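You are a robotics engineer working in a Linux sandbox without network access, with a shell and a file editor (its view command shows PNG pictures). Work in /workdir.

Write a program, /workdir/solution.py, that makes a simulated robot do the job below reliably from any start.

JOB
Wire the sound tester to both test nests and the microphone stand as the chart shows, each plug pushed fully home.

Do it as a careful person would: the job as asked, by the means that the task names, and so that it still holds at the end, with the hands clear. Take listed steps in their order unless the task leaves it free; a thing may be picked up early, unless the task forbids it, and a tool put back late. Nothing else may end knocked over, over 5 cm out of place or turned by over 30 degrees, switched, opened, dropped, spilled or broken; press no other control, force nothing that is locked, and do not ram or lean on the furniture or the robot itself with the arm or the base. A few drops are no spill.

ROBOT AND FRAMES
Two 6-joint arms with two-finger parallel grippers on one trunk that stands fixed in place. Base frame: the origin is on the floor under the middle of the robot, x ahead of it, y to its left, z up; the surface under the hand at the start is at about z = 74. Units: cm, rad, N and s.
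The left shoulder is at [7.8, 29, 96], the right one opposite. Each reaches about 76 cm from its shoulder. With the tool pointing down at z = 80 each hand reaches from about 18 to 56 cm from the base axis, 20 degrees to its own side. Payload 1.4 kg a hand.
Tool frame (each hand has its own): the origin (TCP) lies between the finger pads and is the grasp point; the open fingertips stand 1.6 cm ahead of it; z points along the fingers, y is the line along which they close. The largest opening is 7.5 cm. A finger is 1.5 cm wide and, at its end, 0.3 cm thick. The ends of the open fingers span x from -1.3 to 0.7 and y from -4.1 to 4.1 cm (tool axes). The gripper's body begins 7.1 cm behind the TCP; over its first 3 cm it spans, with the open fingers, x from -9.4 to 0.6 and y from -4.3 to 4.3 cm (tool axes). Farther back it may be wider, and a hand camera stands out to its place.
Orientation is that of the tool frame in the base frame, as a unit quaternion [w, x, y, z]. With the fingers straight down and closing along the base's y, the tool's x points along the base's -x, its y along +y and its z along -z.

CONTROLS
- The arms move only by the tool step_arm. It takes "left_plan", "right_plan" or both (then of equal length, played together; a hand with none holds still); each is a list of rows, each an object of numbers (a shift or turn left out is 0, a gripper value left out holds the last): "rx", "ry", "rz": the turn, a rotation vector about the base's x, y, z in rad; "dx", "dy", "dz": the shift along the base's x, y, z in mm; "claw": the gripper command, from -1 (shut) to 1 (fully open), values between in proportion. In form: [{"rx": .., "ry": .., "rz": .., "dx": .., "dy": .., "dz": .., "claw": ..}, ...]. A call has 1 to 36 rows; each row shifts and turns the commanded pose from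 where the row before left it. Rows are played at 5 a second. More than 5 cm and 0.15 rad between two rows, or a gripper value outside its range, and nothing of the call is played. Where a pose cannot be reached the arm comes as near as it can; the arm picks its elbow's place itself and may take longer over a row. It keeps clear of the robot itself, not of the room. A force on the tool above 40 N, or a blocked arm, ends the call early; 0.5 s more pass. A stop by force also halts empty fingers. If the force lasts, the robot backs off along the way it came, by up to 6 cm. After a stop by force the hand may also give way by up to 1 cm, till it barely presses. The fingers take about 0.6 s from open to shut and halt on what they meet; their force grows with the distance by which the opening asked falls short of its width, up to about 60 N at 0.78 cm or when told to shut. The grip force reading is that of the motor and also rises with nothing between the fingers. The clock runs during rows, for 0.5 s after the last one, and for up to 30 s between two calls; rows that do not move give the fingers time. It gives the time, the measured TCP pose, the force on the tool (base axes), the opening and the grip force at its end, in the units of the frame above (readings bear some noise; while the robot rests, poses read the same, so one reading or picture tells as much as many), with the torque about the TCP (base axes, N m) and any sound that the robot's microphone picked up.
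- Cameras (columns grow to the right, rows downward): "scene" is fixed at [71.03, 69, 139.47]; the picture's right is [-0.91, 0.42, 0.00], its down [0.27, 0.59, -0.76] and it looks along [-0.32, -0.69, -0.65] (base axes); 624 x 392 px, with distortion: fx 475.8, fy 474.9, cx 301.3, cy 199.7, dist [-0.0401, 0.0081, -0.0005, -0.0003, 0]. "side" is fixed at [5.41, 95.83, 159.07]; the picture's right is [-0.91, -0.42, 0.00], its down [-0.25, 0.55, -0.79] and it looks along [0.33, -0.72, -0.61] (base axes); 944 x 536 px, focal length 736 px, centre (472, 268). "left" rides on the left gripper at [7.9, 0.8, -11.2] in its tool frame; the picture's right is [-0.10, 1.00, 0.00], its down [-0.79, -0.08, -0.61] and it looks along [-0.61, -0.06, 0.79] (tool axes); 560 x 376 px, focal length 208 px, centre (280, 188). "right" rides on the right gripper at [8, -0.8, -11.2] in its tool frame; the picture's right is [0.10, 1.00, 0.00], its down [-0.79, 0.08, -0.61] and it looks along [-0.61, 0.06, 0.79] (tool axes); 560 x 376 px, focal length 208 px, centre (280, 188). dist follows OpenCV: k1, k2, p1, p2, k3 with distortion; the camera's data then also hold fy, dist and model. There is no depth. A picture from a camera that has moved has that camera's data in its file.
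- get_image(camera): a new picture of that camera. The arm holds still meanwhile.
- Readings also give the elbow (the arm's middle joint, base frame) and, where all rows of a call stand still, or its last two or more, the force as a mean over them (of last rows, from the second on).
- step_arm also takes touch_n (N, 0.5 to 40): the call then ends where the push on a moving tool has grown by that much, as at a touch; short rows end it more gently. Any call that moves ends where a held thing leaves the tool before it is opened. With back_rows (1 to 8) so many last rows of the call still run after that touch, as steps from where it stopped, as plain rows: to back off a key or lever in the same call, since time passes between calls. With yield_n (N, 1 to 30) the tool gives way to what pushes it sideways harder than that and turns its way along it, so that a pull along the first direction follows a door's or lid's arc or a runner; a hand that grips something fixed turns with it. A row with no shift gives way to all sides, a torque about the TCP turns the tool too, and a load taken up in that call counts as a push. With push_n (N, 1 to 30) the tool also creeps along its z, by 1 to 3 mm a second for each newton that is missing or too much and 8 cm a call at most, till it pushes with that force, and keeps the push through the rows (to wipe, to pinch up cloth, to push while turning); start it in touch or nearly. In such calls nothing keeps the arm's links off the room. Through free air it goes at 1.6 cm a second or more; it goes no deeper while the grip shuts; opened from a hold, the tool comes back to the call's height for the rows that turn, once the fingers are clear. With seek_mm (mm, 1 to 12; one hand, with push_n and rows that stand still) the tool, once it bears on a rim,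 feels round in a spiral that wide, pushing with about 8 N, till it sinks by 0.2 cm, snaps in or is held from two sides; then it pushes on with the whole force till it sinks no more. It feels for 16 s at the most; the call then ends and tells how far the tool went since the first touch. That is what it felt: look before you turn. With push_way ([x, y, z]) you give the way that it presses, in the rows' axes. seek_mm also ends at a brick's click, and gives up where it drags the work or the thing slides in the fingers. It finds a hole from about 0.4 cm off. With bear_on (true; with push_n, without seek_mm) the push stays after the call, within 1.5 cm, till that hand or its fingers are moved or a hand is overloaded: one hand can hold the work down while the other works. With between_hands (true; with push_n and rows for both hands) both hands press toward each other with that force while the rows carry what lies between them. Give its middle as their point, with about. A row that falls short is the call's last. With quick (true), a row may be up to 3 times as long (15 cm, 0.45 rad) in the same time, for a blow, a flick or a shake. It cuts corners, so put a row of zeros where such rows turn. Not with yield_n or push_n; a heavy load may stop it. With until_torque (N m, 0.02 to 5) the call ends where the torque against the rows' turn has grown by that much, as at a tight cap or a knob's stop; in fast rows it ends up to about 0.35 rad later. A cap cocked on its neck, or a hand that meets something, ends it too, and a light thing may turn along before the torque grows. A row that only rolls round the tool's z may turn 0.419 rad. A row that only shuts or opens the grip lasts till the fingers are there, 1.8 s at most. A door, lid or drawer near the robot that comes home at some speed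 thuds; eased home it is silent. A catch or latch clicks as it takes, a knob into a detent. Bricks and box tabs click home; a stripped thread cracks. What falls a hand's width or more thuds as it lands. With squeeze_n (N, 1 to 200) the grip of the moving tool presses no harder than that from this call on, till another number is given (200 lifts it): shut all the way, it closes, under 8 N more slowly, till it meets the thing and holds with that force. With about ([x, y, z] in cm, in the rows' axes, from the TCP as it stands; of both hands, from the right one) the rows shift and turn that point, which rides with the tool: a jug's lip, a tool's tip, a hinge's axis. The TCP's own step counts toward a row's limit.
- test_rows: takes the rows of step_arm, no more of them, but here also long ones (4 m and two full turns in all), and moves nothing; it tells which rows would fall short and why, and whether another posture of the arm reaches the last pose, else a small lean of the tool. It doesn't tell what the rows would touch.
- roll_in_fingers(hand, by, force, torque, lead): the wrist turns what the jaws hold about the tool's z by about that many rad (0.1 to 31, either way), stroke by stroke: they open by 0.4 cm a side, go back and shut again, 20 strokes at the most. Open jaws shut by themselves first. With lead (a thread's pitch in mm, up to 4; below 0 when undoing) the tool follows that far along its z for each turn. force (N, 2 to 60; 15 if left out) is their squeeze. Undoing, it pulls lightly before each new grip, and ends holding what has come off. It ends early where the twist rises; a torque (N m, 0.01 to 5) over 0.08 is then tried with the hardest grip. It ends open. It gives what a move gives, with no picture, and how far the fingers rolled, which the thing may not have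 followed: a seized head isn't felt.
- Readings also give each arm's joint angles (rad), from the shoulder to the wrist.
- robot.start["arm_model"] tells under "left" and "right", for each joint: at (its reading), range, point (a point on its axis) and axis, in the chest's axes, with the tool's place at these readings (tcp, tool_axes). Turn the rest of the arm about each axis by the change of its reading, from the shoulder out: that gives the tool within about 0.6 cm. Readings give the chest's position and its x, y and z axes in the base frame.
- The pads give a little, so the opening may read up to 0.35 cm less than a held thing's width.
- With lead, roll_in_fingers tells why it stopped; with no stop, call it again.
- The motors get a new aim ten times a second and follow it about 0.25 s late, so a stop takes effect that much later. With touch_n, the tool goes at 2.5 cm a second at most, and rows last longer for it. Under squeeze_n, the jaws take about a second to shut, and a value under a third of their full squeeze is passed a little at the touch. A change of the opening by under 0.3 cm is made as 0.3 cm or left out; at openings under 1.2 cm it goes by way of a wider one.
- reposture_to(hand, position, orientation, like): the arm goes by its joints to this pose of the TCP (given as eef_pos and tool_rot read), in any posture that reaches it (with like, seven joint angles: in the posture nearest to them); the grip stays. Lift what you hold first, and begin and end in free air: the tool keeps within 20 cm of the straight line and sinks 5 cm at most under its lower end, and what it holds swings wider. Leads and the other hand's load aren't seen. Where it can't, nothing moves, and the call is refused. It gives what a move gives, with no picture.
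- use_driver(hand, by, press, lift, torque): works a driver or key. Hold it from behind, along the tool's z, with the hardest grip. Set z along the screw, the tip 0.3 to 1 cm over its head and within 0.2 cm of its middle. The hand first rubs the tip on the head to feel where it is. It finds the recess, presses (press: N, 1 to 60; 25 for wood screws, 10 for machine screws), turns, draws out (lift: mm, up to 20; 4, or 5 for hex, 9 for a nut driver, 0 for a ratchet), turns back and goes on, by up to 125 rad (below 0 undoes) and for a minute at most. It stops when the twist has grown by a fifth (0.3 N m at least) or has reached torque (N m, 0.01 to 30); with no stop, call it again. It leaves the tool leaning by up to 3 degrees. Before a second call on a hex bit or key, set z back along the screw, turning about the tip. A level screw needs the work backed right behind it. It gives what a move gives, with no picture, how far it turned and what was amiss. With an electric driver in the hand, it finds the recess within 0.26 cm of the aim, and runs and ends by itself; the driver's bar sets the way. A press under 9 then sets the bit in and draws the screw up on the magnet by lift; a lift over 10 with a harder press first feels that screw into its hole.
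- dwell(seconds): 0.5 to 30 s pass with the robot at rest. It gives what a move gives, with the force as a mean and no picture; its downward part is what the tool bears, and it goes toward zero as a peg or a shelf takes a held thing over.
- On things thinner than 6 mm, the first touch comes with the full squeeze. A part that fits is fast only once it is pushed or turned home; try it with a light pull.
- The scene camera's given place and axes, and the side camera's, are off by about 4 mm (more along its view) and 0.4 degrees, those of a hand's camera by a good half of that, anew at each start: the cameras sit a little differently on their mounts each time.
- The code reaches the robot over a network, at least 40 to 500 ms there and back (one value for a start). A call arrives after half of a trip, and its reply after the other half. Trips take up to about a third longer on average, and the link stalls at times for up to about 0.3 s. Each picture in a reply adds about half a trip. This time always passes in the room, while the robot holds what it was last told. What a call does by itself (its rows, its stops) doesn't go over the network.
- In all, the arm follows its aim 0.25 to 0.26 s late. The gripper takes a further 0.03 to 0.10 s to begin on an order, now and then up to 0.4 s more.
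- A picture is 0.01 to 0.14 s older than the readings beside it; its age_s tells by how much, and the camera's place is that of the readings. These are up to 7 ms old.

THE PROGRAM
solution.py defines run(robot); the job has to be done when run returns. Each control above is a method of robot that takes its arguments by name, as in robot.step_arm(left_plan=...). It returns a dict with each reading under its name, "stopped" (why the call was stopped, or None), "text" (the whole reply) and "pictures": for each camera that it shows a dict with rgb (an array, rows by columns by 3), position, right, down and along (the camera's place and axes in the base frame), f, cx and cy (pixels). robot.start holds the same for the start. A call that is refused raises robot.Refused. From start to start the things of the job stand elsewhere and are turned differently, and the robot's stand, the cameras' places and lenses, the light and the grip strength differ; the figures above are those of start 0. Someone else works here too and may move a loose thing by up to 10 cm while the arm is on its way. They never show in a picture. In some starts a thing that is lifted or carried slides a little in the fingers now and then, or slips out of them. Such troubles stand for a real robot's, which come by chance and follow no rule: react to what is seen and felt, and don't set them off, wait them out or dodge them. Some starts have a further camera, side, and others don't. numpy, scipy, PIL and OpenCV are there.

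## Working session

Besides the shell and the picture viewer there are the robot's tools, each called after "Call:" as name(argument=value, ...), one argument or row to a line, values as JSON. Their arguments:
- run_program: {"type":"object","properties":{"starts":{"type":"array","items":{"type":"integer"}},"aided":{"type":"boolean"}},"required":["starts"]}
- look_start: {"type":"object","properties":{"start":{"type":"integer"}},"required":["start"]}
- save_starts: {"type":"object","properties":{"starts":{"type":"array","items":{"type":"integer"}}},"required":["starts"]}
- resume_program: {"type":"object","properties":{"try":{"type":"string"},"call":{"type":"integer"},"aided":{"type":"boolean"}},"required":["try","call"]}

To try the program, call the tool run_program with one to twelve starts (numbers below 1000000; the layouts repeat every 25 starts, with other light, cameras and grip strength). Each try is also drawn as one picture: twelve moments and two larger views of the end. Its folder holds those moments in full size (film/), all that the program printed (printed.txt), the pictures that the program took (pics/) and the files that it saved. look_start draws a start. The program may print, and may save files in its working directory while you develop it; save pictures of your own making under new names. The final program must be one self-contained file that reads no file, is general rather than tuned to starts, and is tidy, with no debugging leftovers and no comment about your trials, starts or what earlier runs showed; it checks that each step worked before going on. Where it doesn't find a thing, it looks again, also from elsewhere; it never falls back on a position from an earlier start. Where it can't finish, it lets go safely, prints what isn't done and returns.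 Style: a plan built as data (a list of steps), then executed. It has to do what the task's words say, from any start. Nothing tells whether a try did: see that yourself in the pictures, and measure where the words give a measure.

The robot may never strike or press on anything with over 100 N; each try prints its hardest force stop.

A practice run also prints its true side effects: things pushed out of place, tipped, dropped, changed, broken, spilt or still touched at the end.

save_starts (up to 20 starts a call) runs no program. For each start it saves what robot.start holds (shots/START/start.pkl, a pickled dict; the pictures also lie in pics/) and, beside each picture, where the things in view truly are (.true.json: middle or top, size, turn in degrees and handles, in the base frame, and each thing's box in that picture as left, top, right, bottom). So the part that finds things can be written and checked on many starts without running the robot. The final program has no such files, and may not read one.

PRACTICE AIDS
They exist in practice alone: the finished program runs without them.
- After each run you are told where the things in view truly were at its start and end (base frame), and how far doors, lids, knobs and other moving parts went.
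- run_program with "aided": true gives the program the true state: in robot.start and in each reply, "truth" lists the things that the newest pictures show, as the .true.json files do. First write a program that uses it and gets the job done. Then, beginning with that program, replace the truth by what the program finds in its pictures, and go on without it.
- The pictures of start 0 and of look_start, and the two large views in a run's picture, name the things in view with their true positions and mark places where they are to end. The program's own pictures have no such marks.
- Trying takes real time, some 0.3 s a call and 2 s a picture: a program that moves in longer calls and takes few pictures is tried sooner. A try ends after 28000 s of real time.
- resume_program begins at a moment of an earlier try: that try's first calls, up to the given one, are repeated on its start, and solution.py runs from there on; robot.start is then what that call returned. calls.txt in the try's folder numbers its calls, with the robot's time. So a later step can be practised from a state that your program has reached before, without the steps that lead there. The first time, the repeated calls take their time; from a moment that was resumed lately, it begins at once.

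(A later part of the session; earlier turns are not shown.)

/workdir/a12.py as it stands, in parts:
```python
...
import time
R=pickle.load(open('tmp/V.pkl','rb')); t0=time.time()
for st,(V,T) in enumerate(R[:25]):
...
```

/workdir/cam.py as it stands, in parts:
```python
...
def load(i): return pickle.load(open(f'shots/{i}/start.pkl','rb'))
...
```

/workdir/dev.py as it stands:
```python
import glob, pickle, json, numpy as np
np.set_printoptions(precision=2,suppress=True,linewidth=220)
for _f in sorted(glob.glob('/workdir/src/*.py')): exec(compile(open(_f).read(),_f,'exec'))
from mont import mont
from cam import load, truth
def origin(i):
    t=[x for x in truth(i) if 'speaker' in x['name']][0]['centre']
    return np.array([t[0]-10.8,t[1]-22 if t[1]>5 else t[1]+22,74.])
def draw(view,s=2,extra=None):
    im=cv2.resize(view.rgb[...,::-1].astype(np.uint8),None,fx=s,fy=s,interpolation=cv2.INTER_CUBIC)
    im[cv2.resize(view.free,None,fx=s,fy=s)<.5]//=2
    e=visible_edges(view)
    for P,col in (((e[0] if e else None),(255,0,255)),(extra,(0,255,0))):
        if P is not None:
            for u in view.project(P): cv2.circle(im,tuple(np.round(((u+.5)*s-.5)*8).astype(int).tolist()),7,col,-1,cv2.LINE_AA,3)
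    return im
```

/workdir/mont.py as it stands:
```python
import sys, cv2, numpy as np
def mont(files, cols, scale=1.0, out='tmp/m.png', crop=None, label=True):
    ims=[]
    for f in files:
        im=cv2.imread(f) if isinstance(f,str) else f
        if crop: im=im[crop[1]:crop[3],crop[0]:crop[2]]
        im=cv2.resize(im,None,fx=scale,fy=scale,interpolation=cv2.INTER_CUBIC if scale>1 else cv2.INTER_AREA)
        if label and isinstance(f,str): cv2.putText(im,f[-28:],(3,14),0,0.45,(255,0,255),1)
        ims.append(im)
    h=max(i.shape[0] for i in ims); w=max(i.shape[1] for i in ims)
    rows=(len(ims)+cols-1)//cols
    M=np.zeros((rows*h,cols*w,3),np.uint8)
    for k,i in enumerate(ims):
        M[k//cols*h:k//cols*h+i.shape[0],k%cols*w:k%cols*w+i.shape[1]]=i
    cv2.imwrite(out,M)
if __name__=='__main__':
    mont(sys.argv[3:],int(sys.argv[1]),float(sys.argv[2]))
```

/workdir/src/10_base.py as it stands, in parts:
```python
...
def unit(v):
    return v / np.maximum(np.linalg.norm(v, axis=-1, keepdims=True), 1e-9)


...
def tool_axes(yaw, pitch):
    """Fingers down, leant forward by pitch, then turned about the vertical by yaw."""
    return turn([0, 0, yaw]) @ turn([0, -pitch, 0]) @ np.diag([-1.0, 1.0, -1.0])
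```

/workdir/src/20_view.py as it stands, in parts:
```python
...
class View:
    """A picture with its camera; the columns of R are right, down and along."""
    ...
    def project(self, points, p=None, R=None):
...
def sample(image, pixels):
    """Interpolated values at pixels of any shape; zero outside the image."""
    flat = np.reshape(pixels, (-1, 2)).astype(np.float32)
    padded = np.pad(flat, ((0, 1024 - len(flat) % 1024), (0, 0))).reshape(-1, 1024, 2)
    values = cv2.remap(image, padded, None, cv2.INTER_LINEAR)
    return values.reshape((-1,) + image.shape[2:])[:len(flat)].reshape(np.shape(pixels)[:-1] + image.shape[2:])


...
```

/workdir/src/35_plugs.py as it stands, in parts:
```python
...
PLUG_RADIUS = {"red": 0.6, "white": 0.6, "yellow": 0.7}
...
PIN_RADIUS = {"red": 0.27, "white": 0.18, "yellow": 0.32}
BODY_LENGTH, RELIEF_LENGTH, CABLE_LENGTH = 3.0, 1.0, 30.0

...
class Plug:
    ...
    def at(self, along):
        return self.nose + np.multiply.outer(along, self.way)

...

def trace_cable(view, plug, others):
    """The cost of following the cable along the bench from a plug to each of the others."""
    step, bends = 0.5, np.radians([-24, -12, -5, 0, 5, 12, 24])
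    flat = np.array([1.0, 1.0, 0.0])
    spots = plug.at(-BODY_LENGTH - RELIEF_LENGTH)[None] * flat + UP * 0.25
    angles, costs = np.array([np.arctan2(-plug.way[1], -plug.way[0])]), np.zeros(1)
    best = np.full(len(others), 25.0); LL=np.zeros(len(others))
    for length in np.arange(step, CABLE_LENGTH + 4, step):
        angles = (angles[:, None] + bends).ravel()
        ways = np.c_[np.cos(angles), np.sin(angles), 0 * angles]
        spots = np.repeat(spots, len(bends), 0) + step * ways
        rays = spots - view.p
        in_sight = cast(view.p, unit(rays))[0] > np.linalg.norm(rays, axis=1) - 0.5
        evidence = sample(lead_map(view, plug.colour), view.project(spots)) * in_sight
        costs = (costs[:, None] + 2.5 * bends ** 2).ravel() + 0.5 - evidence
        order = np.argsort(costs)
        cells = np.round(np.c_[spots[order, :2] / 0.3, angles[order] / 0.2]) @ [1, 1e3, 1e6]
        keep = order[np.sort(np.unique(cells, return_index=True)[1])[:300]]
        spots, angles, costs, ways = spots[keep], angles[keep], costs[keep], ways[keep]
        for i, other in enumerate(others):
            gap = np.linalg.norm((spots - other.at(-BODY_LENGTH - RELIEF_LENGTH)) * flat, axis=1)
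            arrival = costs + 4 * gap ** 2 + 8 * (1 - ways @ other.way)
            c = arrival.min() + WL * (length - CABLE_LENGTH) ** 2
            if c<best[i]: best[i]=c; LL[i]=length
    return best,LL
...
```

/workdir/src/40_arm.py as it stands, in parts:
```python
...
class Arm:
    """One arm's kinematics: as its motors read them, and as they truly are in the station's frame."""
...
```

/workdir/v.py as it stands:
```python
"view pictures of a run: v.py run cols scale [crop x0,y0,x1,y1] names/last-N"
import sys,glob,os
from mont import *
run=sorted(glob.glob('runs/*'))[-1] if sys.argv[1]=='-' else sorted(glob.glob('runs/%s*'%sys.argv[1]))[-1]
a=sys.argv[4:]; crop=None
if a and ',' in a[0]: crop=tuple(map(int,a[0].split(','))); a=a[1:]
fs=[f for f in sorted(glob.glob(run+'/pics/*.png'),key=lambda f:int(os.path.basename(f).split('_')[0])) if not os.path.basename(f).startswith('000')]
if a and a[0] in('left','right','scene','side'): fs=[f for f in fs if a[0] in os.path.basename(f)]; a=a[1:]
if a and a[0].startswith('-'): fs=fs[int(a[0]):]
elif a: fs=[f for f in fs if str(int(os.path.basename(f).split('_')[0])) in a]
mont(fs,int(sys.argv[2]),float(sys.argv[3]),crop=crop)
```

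View /workdir/start0/pics/000_side.png

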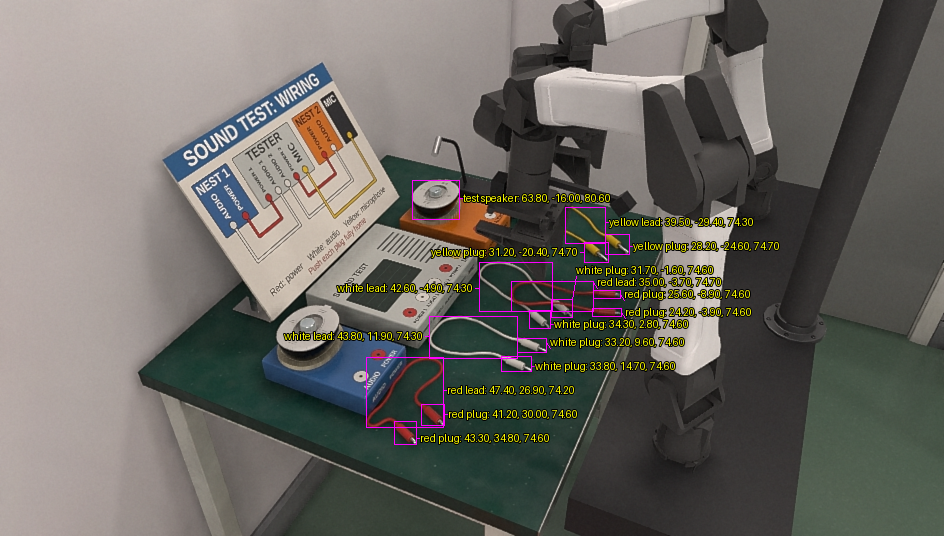

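```bash
cd /workdir && cat > a13.py <<'EOF'
from dev import *
R=pickle.load(open('tmp/V.pkl','rb')); ims=[]
for st,(V,T) in enumerate(R[:25]):
    xs=np.arange(6,-34,-.25); ys=np.arange(48,-50,-.25)
    X=np.stack(np.broadcast_arrays(xs[:,None],ys[None,:],.4),-1)
    acc=np.zeros(X.shape); W=np.zeros(X.shape[:2])
    for k,v in V.items():
        u=v.project(X); w=sample(v.free,u)*(1e-3 if k=='scene' else 1)/np.linalg.norm(X-v.p,axis=-1)**8*1e10*(((X-v.p)@v.R)[...,2]>1)
        acc+=sample(v.rgb,u)*w[...,None]; W+=w
    im=(acc/np.maximum(W,1e-12)[...,None])[...,::-1].astype(np.uint8).copy()
    for t in T:
        for q,c in((t.nose,(255,0,255)),): cv2.circle(im,(int((48-q[1])*4),int((6-q[0])*4)),2,c,-1)
    o=origin(st); cv2.putText(im,'%d %d %d'%(st,o[0],o[1]),(2,12),0,.45,(0,255,255),1); ims.append(im)
mont(ims,4,1)
EOF
python3 a13.py; cp tmp/m.png tmp/layouts.png; python3 v.py 010_start1 4 0.7 right 5 7 9 11 13 15 17 19 21 23 25 27; ls runs/010_start1/pics | head -40
```

```text
000_left.json
000_left.png
000_right.json
000_right.png
000_scene.json
000_scene.png
000_side.json
000_side.png
005_left.json
005_left.png
006_left.json
006_left.png
009_left.json
009_left.png
013_right.json
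013_right.png
014_right.json
014_right.png
016_right.json
016_right.png
019_scene.json
019_scene.png
021_right.json
021_right.png
025_right.json
025_right.png
030_right.json
030_right.png
033_right.json
033_right.png
036_right.json
036_right.png
041_right.json
041_right.png
043_right.json
043_right.png
046_right.json
046_right.png
049_right.json
049_right.png
```

View /workdir/tmp/layouts.png

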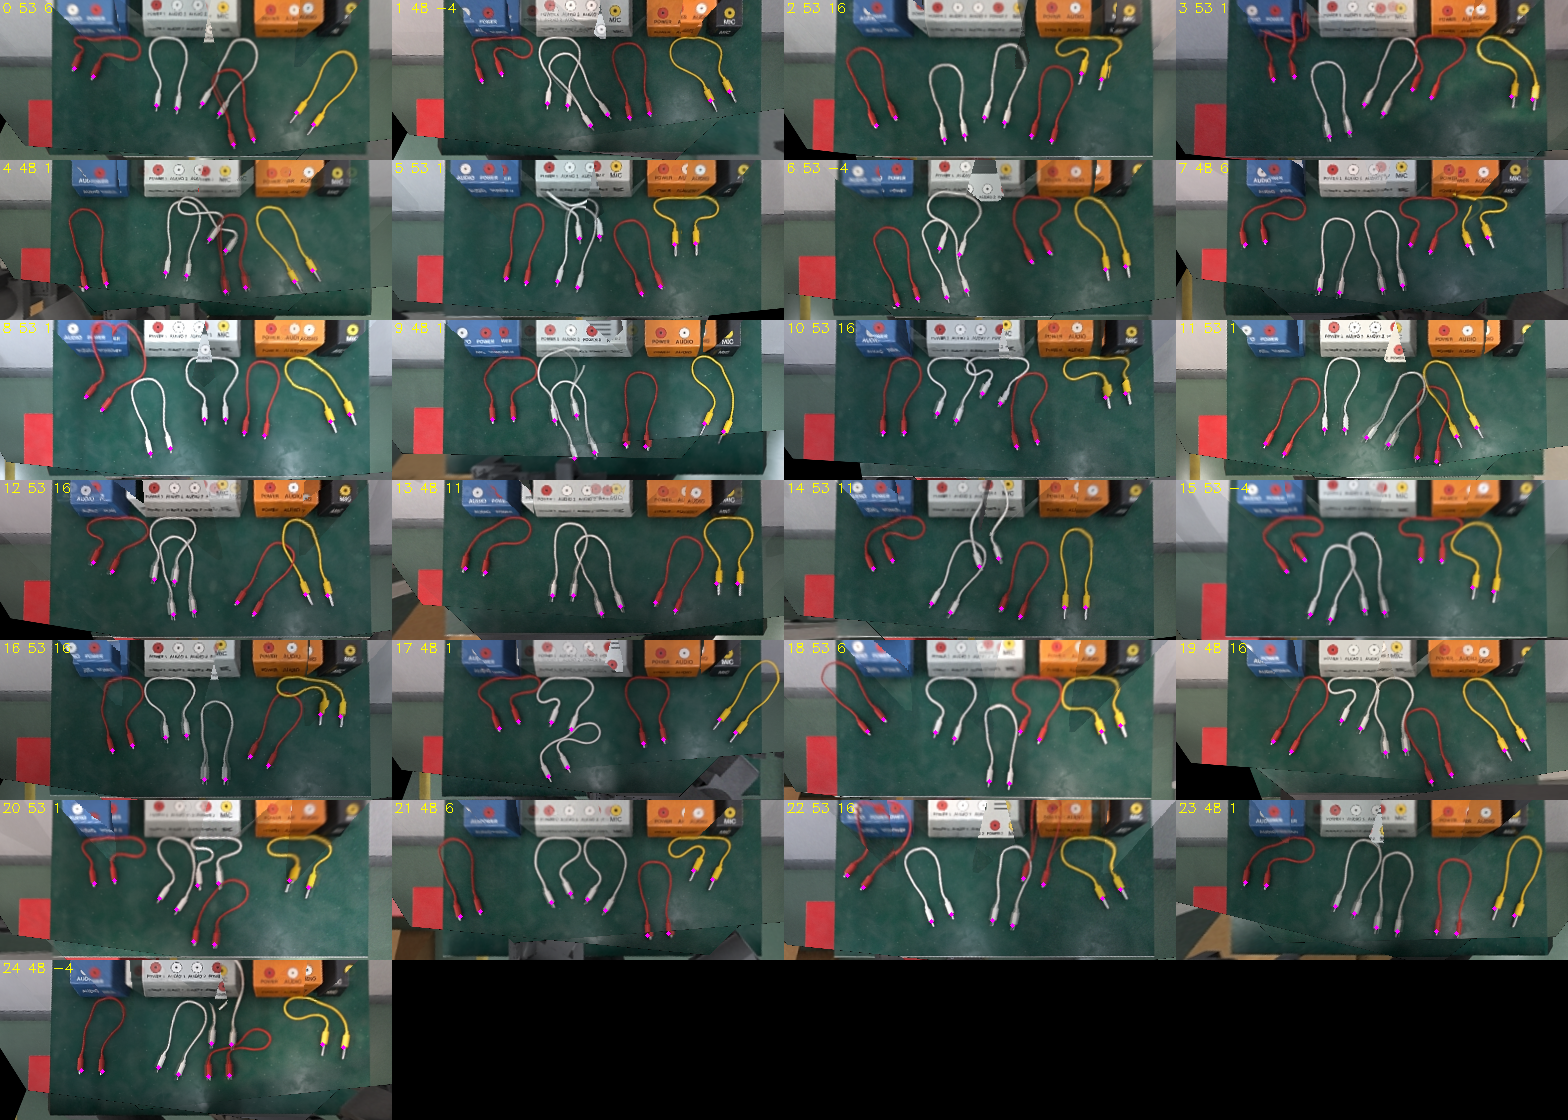

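```bash
cd /workdir && cat > a12.py <<'EOF'
from dev import *
import dev,time
dev.CABLE_LENGTH=44.
R=pickle.load(open('tmp/V.pkl','rb')); t0=time.time()
for st,(V,T) in enumerate(R[:25]):
    line='%2d'%st
    for c in ('yellow','red','white'):
        W=[t for t in T if t.colour==c]
        geo=lambda a,b:abs(np.linalg.norm(a.nose-b.nose)-5.1)+abs((a.nose-b.nose)@unit(a.way+b.way))+5*np.linalg.norm(a.way-b.way)
        prs=sorted(itertools.combinations(range(len(W)),2),key=lambda ij:geo(W[ij[0]],W[ij[1]]))
        line+=' | '+c[0]
        for i,j in prs[:len(W)//2]:
            res=[]
            for k in('left','right'):
                v=V[k]; v.maps={} if 'x' not in v.maps else v.maps; v.maps['x']=1
                b,L=trace_cable(v,W[i],[W[j]]); res.append((b[0],L[0]))
            line+=' %d%d g%.1f c%.1f L%.1f'%(i,j,geo(W[i],W[j]),*min(res))
        if c=='white': line+=' next g%.1f'%geo(*[W[i] for i in prs[2]])
    print(line)
print(time.time()-t0)
EOF
python3 a12.py
```

```text
 0 | y 01 g0.1 c2.6 L35.5 | r 23 g0.1 c4.8 L34.5 01 g0.2 c10.8 L34.5 | w 01 g0.1 c2.8 L34.0 23 g0.1 c5.1 L35.5 next g6.5
 1 | y 01 g0.1 c5.9 L35.5 | r 01 g0.1 c6.1 L16.5 23 g0.1 c2.9 L34.0 | w 23 g0.1 c2.3 L36.0 01 g0.3 c3.1 L34.0 next g12.2
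 2 | y 01 g0.2 c6.8 L21.0 | r 23 g0.1 c3.3 L34.0 01 g0.1 c3.7 L36.0 | w 01 g0.1 c2.4 L34.0 23 g0.1 c8.5 L35.5 next g8.5
 3 | y 01 g0.1 c20.6 L36.0 | r 23 g0.2 c4.2 L34.5 01 g0.2 c25.0 L0.0 | w 01 g0.1 c2.5 L34.5 23 g0.1 c5.5 L35.5 next g13.6
 4 | y 01 g0.1 c9.9 L35.5 | r 01 g0.1 c3.1 L35.5 23 g0.2 c4.5 L34.5 | w 23 g0.1 c7.8 L6.5 01 g0.2 c2.7 L34.0 next g18.2
 5 | y 01 g0.1 c10.7 L35.0 | r 23 g0.1 c2.9 L34.0 01 g0.1 c5.6 L35.5 | w 01 g0.1 c25.0 L0.0 23 g0.1 c25.0 L0.0 next g19.8
 6 | y 01 g0.1 c8.9 L35.5 | r 23 g0.1 c4.7 L33.5 01 g0.1 c2.6 L35.5 | w 23 g0.2 c2.9 L35.5 01 g0.2 c18.7 L5.0 next g16.5
 7 | y 01 g0.1 c4.8 L8.5 | r 01 g0.1 c10.6 L35.5 23 g0.1 c5.0 L34.0 | w 01 g0.1 c2.3 L34.0 23 g0.1 c4.5 L35.5 next g7.9
 8 | y 01 g0.1 c18.4 L36.5 | r 01 g0.1 c21.7 L38.5 23 g0.1 c6.0 L34.0 | w 01 g0.1 c2.6 L34.0 23 g0.1 c16.6 L36.0 next g12.9
 9 | y 01 g0.1 c7.8 L36.5 | r 23 g0.1 c2.7 L34.0 01 g0.2 c9.7 L35.5 | w 23 g0.1 c3.2 L36.0 01 g0.7 c3.7 L14.0 next g16.2
10 | y 01 g0.0 c15.9 L35.0 | r 01 g0.1 c11.0 L36.0 23 g0.2 c9.0 L34.0 | w 01 g0.1 c4.3 L34.0 23 g0.1 c10.8 L35.5 next g13.4
11 | y 01 g0.5 c6.6 L35.5 | r 01 g0.2 c5.3 L35.5 23 g0.6 c7.3 L34.0 | w 01 g0.1 c2.7 L34.0 23 g2.8 c3.6 L35.5 next g4.0
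12 | y 01 g2.7 c10.1 L35.0 | r 01 g0.2 c16.7 L35.5 23 g0.4 c3.9 L34.0 | w 01 g0.1 c3.9 L19.0 23 g0.2 c3.2 L35.5 next g12.7
13 | y 01 g0.1 c4.6 L35.5 | r 23 g0.1 c3.0 L34.0 01 g0.1 c4.8 L36.0 | w 23 g0.3 c3.4 L36.0 01 g0.8 c2.6 L34.0 next g10.5
14 | y 01 g0.1 c8.8 L35.5 | r 23 g0.1 c3.8 L34.0 01 g0.1 c6.5 L14.5 | w 01 g0.1 c2.2 L34.5 23 g0.1 c25.0 L0.0 next g24.2
15 | y 01 g0.1 c11.6 L36.0 | r 01 g0.2 c10.7 L35.5 23 g0.2 c8.4 L33.0 | w 01 g0.7 c2.2 L34.0 23 g1.5 c25.0 L0.0 next g8.8
16 | y 01 g0.1 c25.0 L0.0 | r 23 g0.1 c8.4 L34.5 01 g0.2 c12.6 L35.0 | w 01 g0.1 c4.7 L34.0 23 g0.1 c9.0 L35.5 next g18.9
17 | y 01 g0.1 c8.5 L35.0 | r 01 g0.1 c9.6 L22.0 23 g0.1 c3.1 L33.5 | w 01 g0.1 c7.1 L33.5 23 g0.2 c4.0 L10.0 next g18.1
18 | y 01 g0.1 c10.7 L36.0 | r 01 g0.1 c13.2 L35.5 23 g0.1 c4.2 L33.5 | w 23 g0.1 c5.6 L35.5 01 g0.1 c4.1 L34.0 next g18.1
19 | y 01 g0.1 c3.9 L35.5 | r 01 g0.1 c2.9 L35.5 23 g0.2 c3.1 L34.0 | w 01 g0.1 c8.1 L34.0 23 g0.1 c9.0 L35.0 next g11.2
20 | y 01 g0.2 c8.1 L35.5 | r 01 g0.1 c13.6 L35.5 23 g0.2 c5.0 L34.0 | w 01 g0.1 c3.1 L34.0 23 g0.2 c5.8 L8.0 next g13.7
21 | y 01 g0.1 c6.1 L17.5 | r 01 g0.1 c4.4 L35.5 23 g0.2 c2.4 L34.0 | w 01 g0.1 c3.6 L34.0 23 g0.1 c7.4 L35.5 next g6.3
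22 | y 01 g0.1 c10.1 L36.0 | r 01 g0.0 c25.0 L0.0 23 g0.2 c25.0 L0.0 | w 23 g0.1 c4.7 L35.5 01 g0.2 c2.5 L34.5 next g10.5
23 | y 01 g0.1 c2.6 L36.0 | r 23 g0.1 c2.5 L34.0 01 g0.1 c6.0 L35.5 | w 23 g0.1 c2.4 L36.0 01 g0.1 c3.7 L34.0 next g4.6
24 | y 01 g0.1 c8.4 L35.5 | r 01 g0.0 c7.9 L36.0 23 g0.2 c3.5 L9.5 | w 01 g0.1 c2.6 L34.0 23 g0.2 c25.0 L0.0 next g17.4
53.94054436683655
```

```bash
cd /workdir && cat > a14.py <<'EOF'
from dev import *
ims=[]
for r in ('010_start1','010_start6'):
    K=pickle.load(open('runs/%s/keep.pkl'%r,'rb'))
    for k in K:
        if k[0] in('above','lifted','hover','relaxed'):
            im=np.ascontiguousarray(np.asarray(k[2]['rgb'])[...,::-1]).astype(np.uint8)[100:260,200:360]
            im=cv2.resize(im,None,fx=1.25,fy=1.25,interpolation=cv2.INTER_CUBIC); cv2.putText(im,k[0],(2,12),0,.45,(0,255,255),1); ims.append(im)
mont(ims,8,1)
a=Arm('left',load(0)); print(a.limits, a.pivots, a.axes)
EOF
python3 a14.py
```

```text
[[-2.58  3.02]
 [-1.54  2.06]
 [ 0.03  3.05]
 [-1.54  1.54]
 [ 0.03  3.11]
 [-2.06  2.06]] [[  5.99  30.    91.92]
 [  7.75  29.05  96.01]
 [ 12.01  26.76 121.96]
 [ 34.21  14.8  121.33]
 [ 37.73  12.91 113.95]
 [ 34.28  14.79 110.4 ]] [[ 0.    0.   -1.  ]
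 [ 0.47  0.88  0.  ]
 [ 0.47  0.88  0.  ]
 [ 0.47  0.88  0.  ]
 [ 0.88 -0.47  0.01]
 [-0.01 -0.    1.  ]]
```

View /workdir/tmp/m.png

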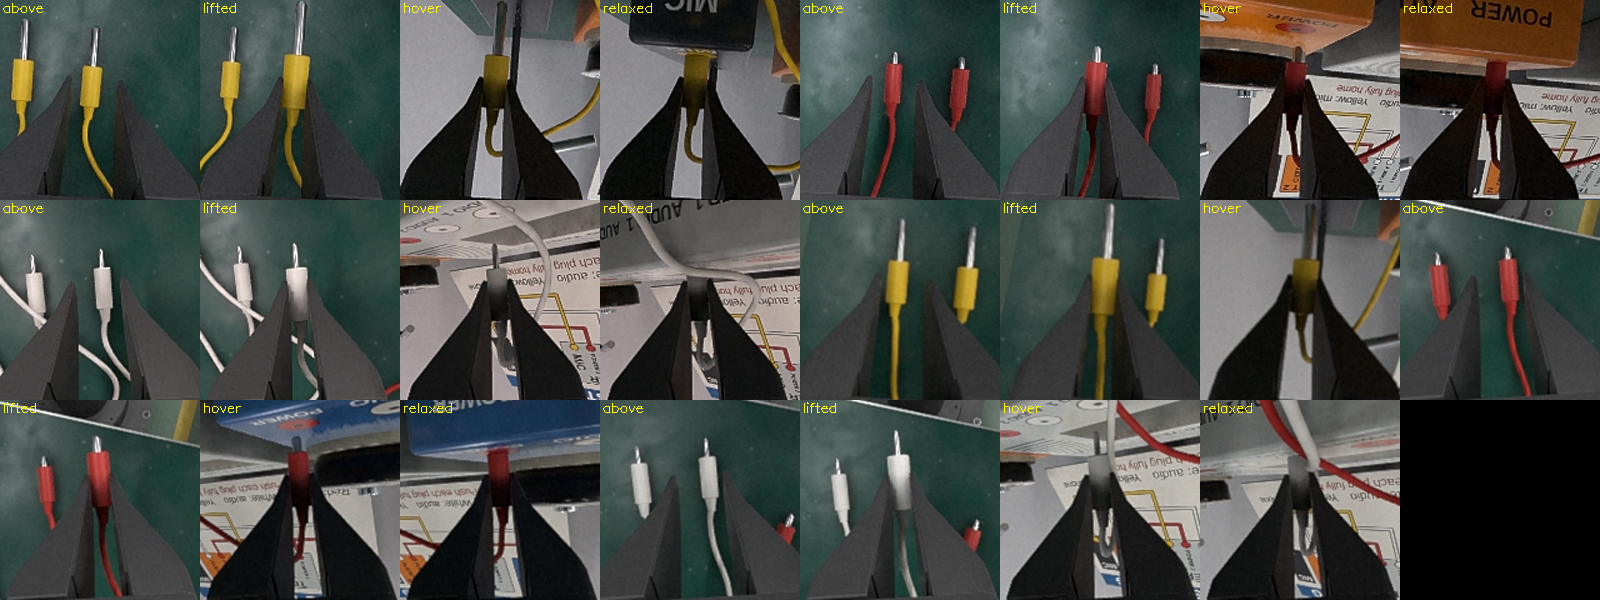

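```bash
cd /workdir && python3 - <<'EOF'
import re
s=open('src/35_plugs.py').read()
i=s.index('def trace_cable')
open('tmp/trace_old.py','w').write(s[i:])
s=s[:i]+'''def nose_corners(view, mount, held, shifts):
    """For each shift of a held plug along its axis, how clearly the picture has the corners of its nose there."""
    def colour(along, aside):
        return sample(view.lab, view.project(held.at(shifts + along) + [0, aside, 0], *mount))

    radius, front, corner = PLUG_RADIUS[held.colour], 0, 0
    for side, reach in itertools.product((-1, 1), (0.08, 0.16, 0.24)):
        inner, outer = (colour(-reach, side * aside) - colour(reach, side * aside) for aside in (radius - 0.17, radius + 0.2))
        front, corner = front + inner / 6, corner + (inner - outer) / 6
    return np.minimum(np.linalg.norm(front, axis=1), np.linalg.norm(corner, axis=1))
'''
s=s.replace("1.0, 30.0","1.0, 34.0")
open('src/35_plugs.py','w').write(s)
EOF
cat > a15.py <<'EOF'
from dev import *
import matplotlib; matplotlib.use('Agg')
EOF
python3 a15.py 2>&1 | tail -1
cat > a15.py <<'EOF'
from dev import *
sh=np.arange(-1.0,1.21,.025)
for r,cols in (('010_start1',('yellow','red','white')),('010_start6',('yellow','red','white'))):
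    K=pickle.load(open('runs/%s/keep.pkl'%r,'rb')); n=-1
    for k in K:
        if k[0]=='above': n+=1; print()
        if k[0] in('lifted','hover','aim','entered'):
            c=cols[n]; R=tool_axes(0,np.radians(-32)); held=Plug(c,R.T@np.array([-2.0,0,PLUG_RADIUS[c]-1.72]),R.T@np.array([-1.,0,0]))
            s=nose_corners(View(k[2]),k[8],held,sh); i=s.argmax(); far=np.abs(sh-sh[i])>.3
            print('%s %.2f (%.0f/%.0f)'%(k[0][:3],sh[i],s[i],s[far].max()),end='  ')
EOF
python3 a15.py
```

```text
ModuleNotFoundError: No module named 'matplotlib'

lif 0.55 (60/10)  hov 0.53 (39/15)  aim 0.53 (36/13)  ent 0.55 (37/13)  aim 0.53 (37/14)  ent 0.53 (37/13)  
lif 0.18 (50/11)  hov 0.15 (29/14)  aim 0.13 (30/11)  ent 0.13 (27/13)  aim 0.15 (32/12)  aim 0.13 (33/13)  ent 0.13 (28/12)  
lif -0.07 (56/13)  hov -0.12 (20/10)  aim -0.97 (10/7)  ent -0.05 (17/11)  
lif 0.23 (54/9)  hov 0.15 (31/14)  aim 0.15 (27/14)  ent 0.15 (27/13)  aim 0.15 (27/15)  ent 0.15 (27/15)  aim 0.15 (26/13)  ent 0.15 (28/13)  
lif 0.43 (53/12)  hov 0.40 (34/13)  aim 0.35 (36/13)  ent 0.35 (33/12)  aim 0.38 (34/12)  ent 0.38 (32/13)  aim 0.38 (38/12)  aim 0.38 (38/12)  aim 0.38 (37/11)  ent 0.38 (33/12)  
lif 0.28 (58/15)  hov 1.05 (20/14)  aim 0.28 (18/11)  ent 0.83 (19/9)  
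```

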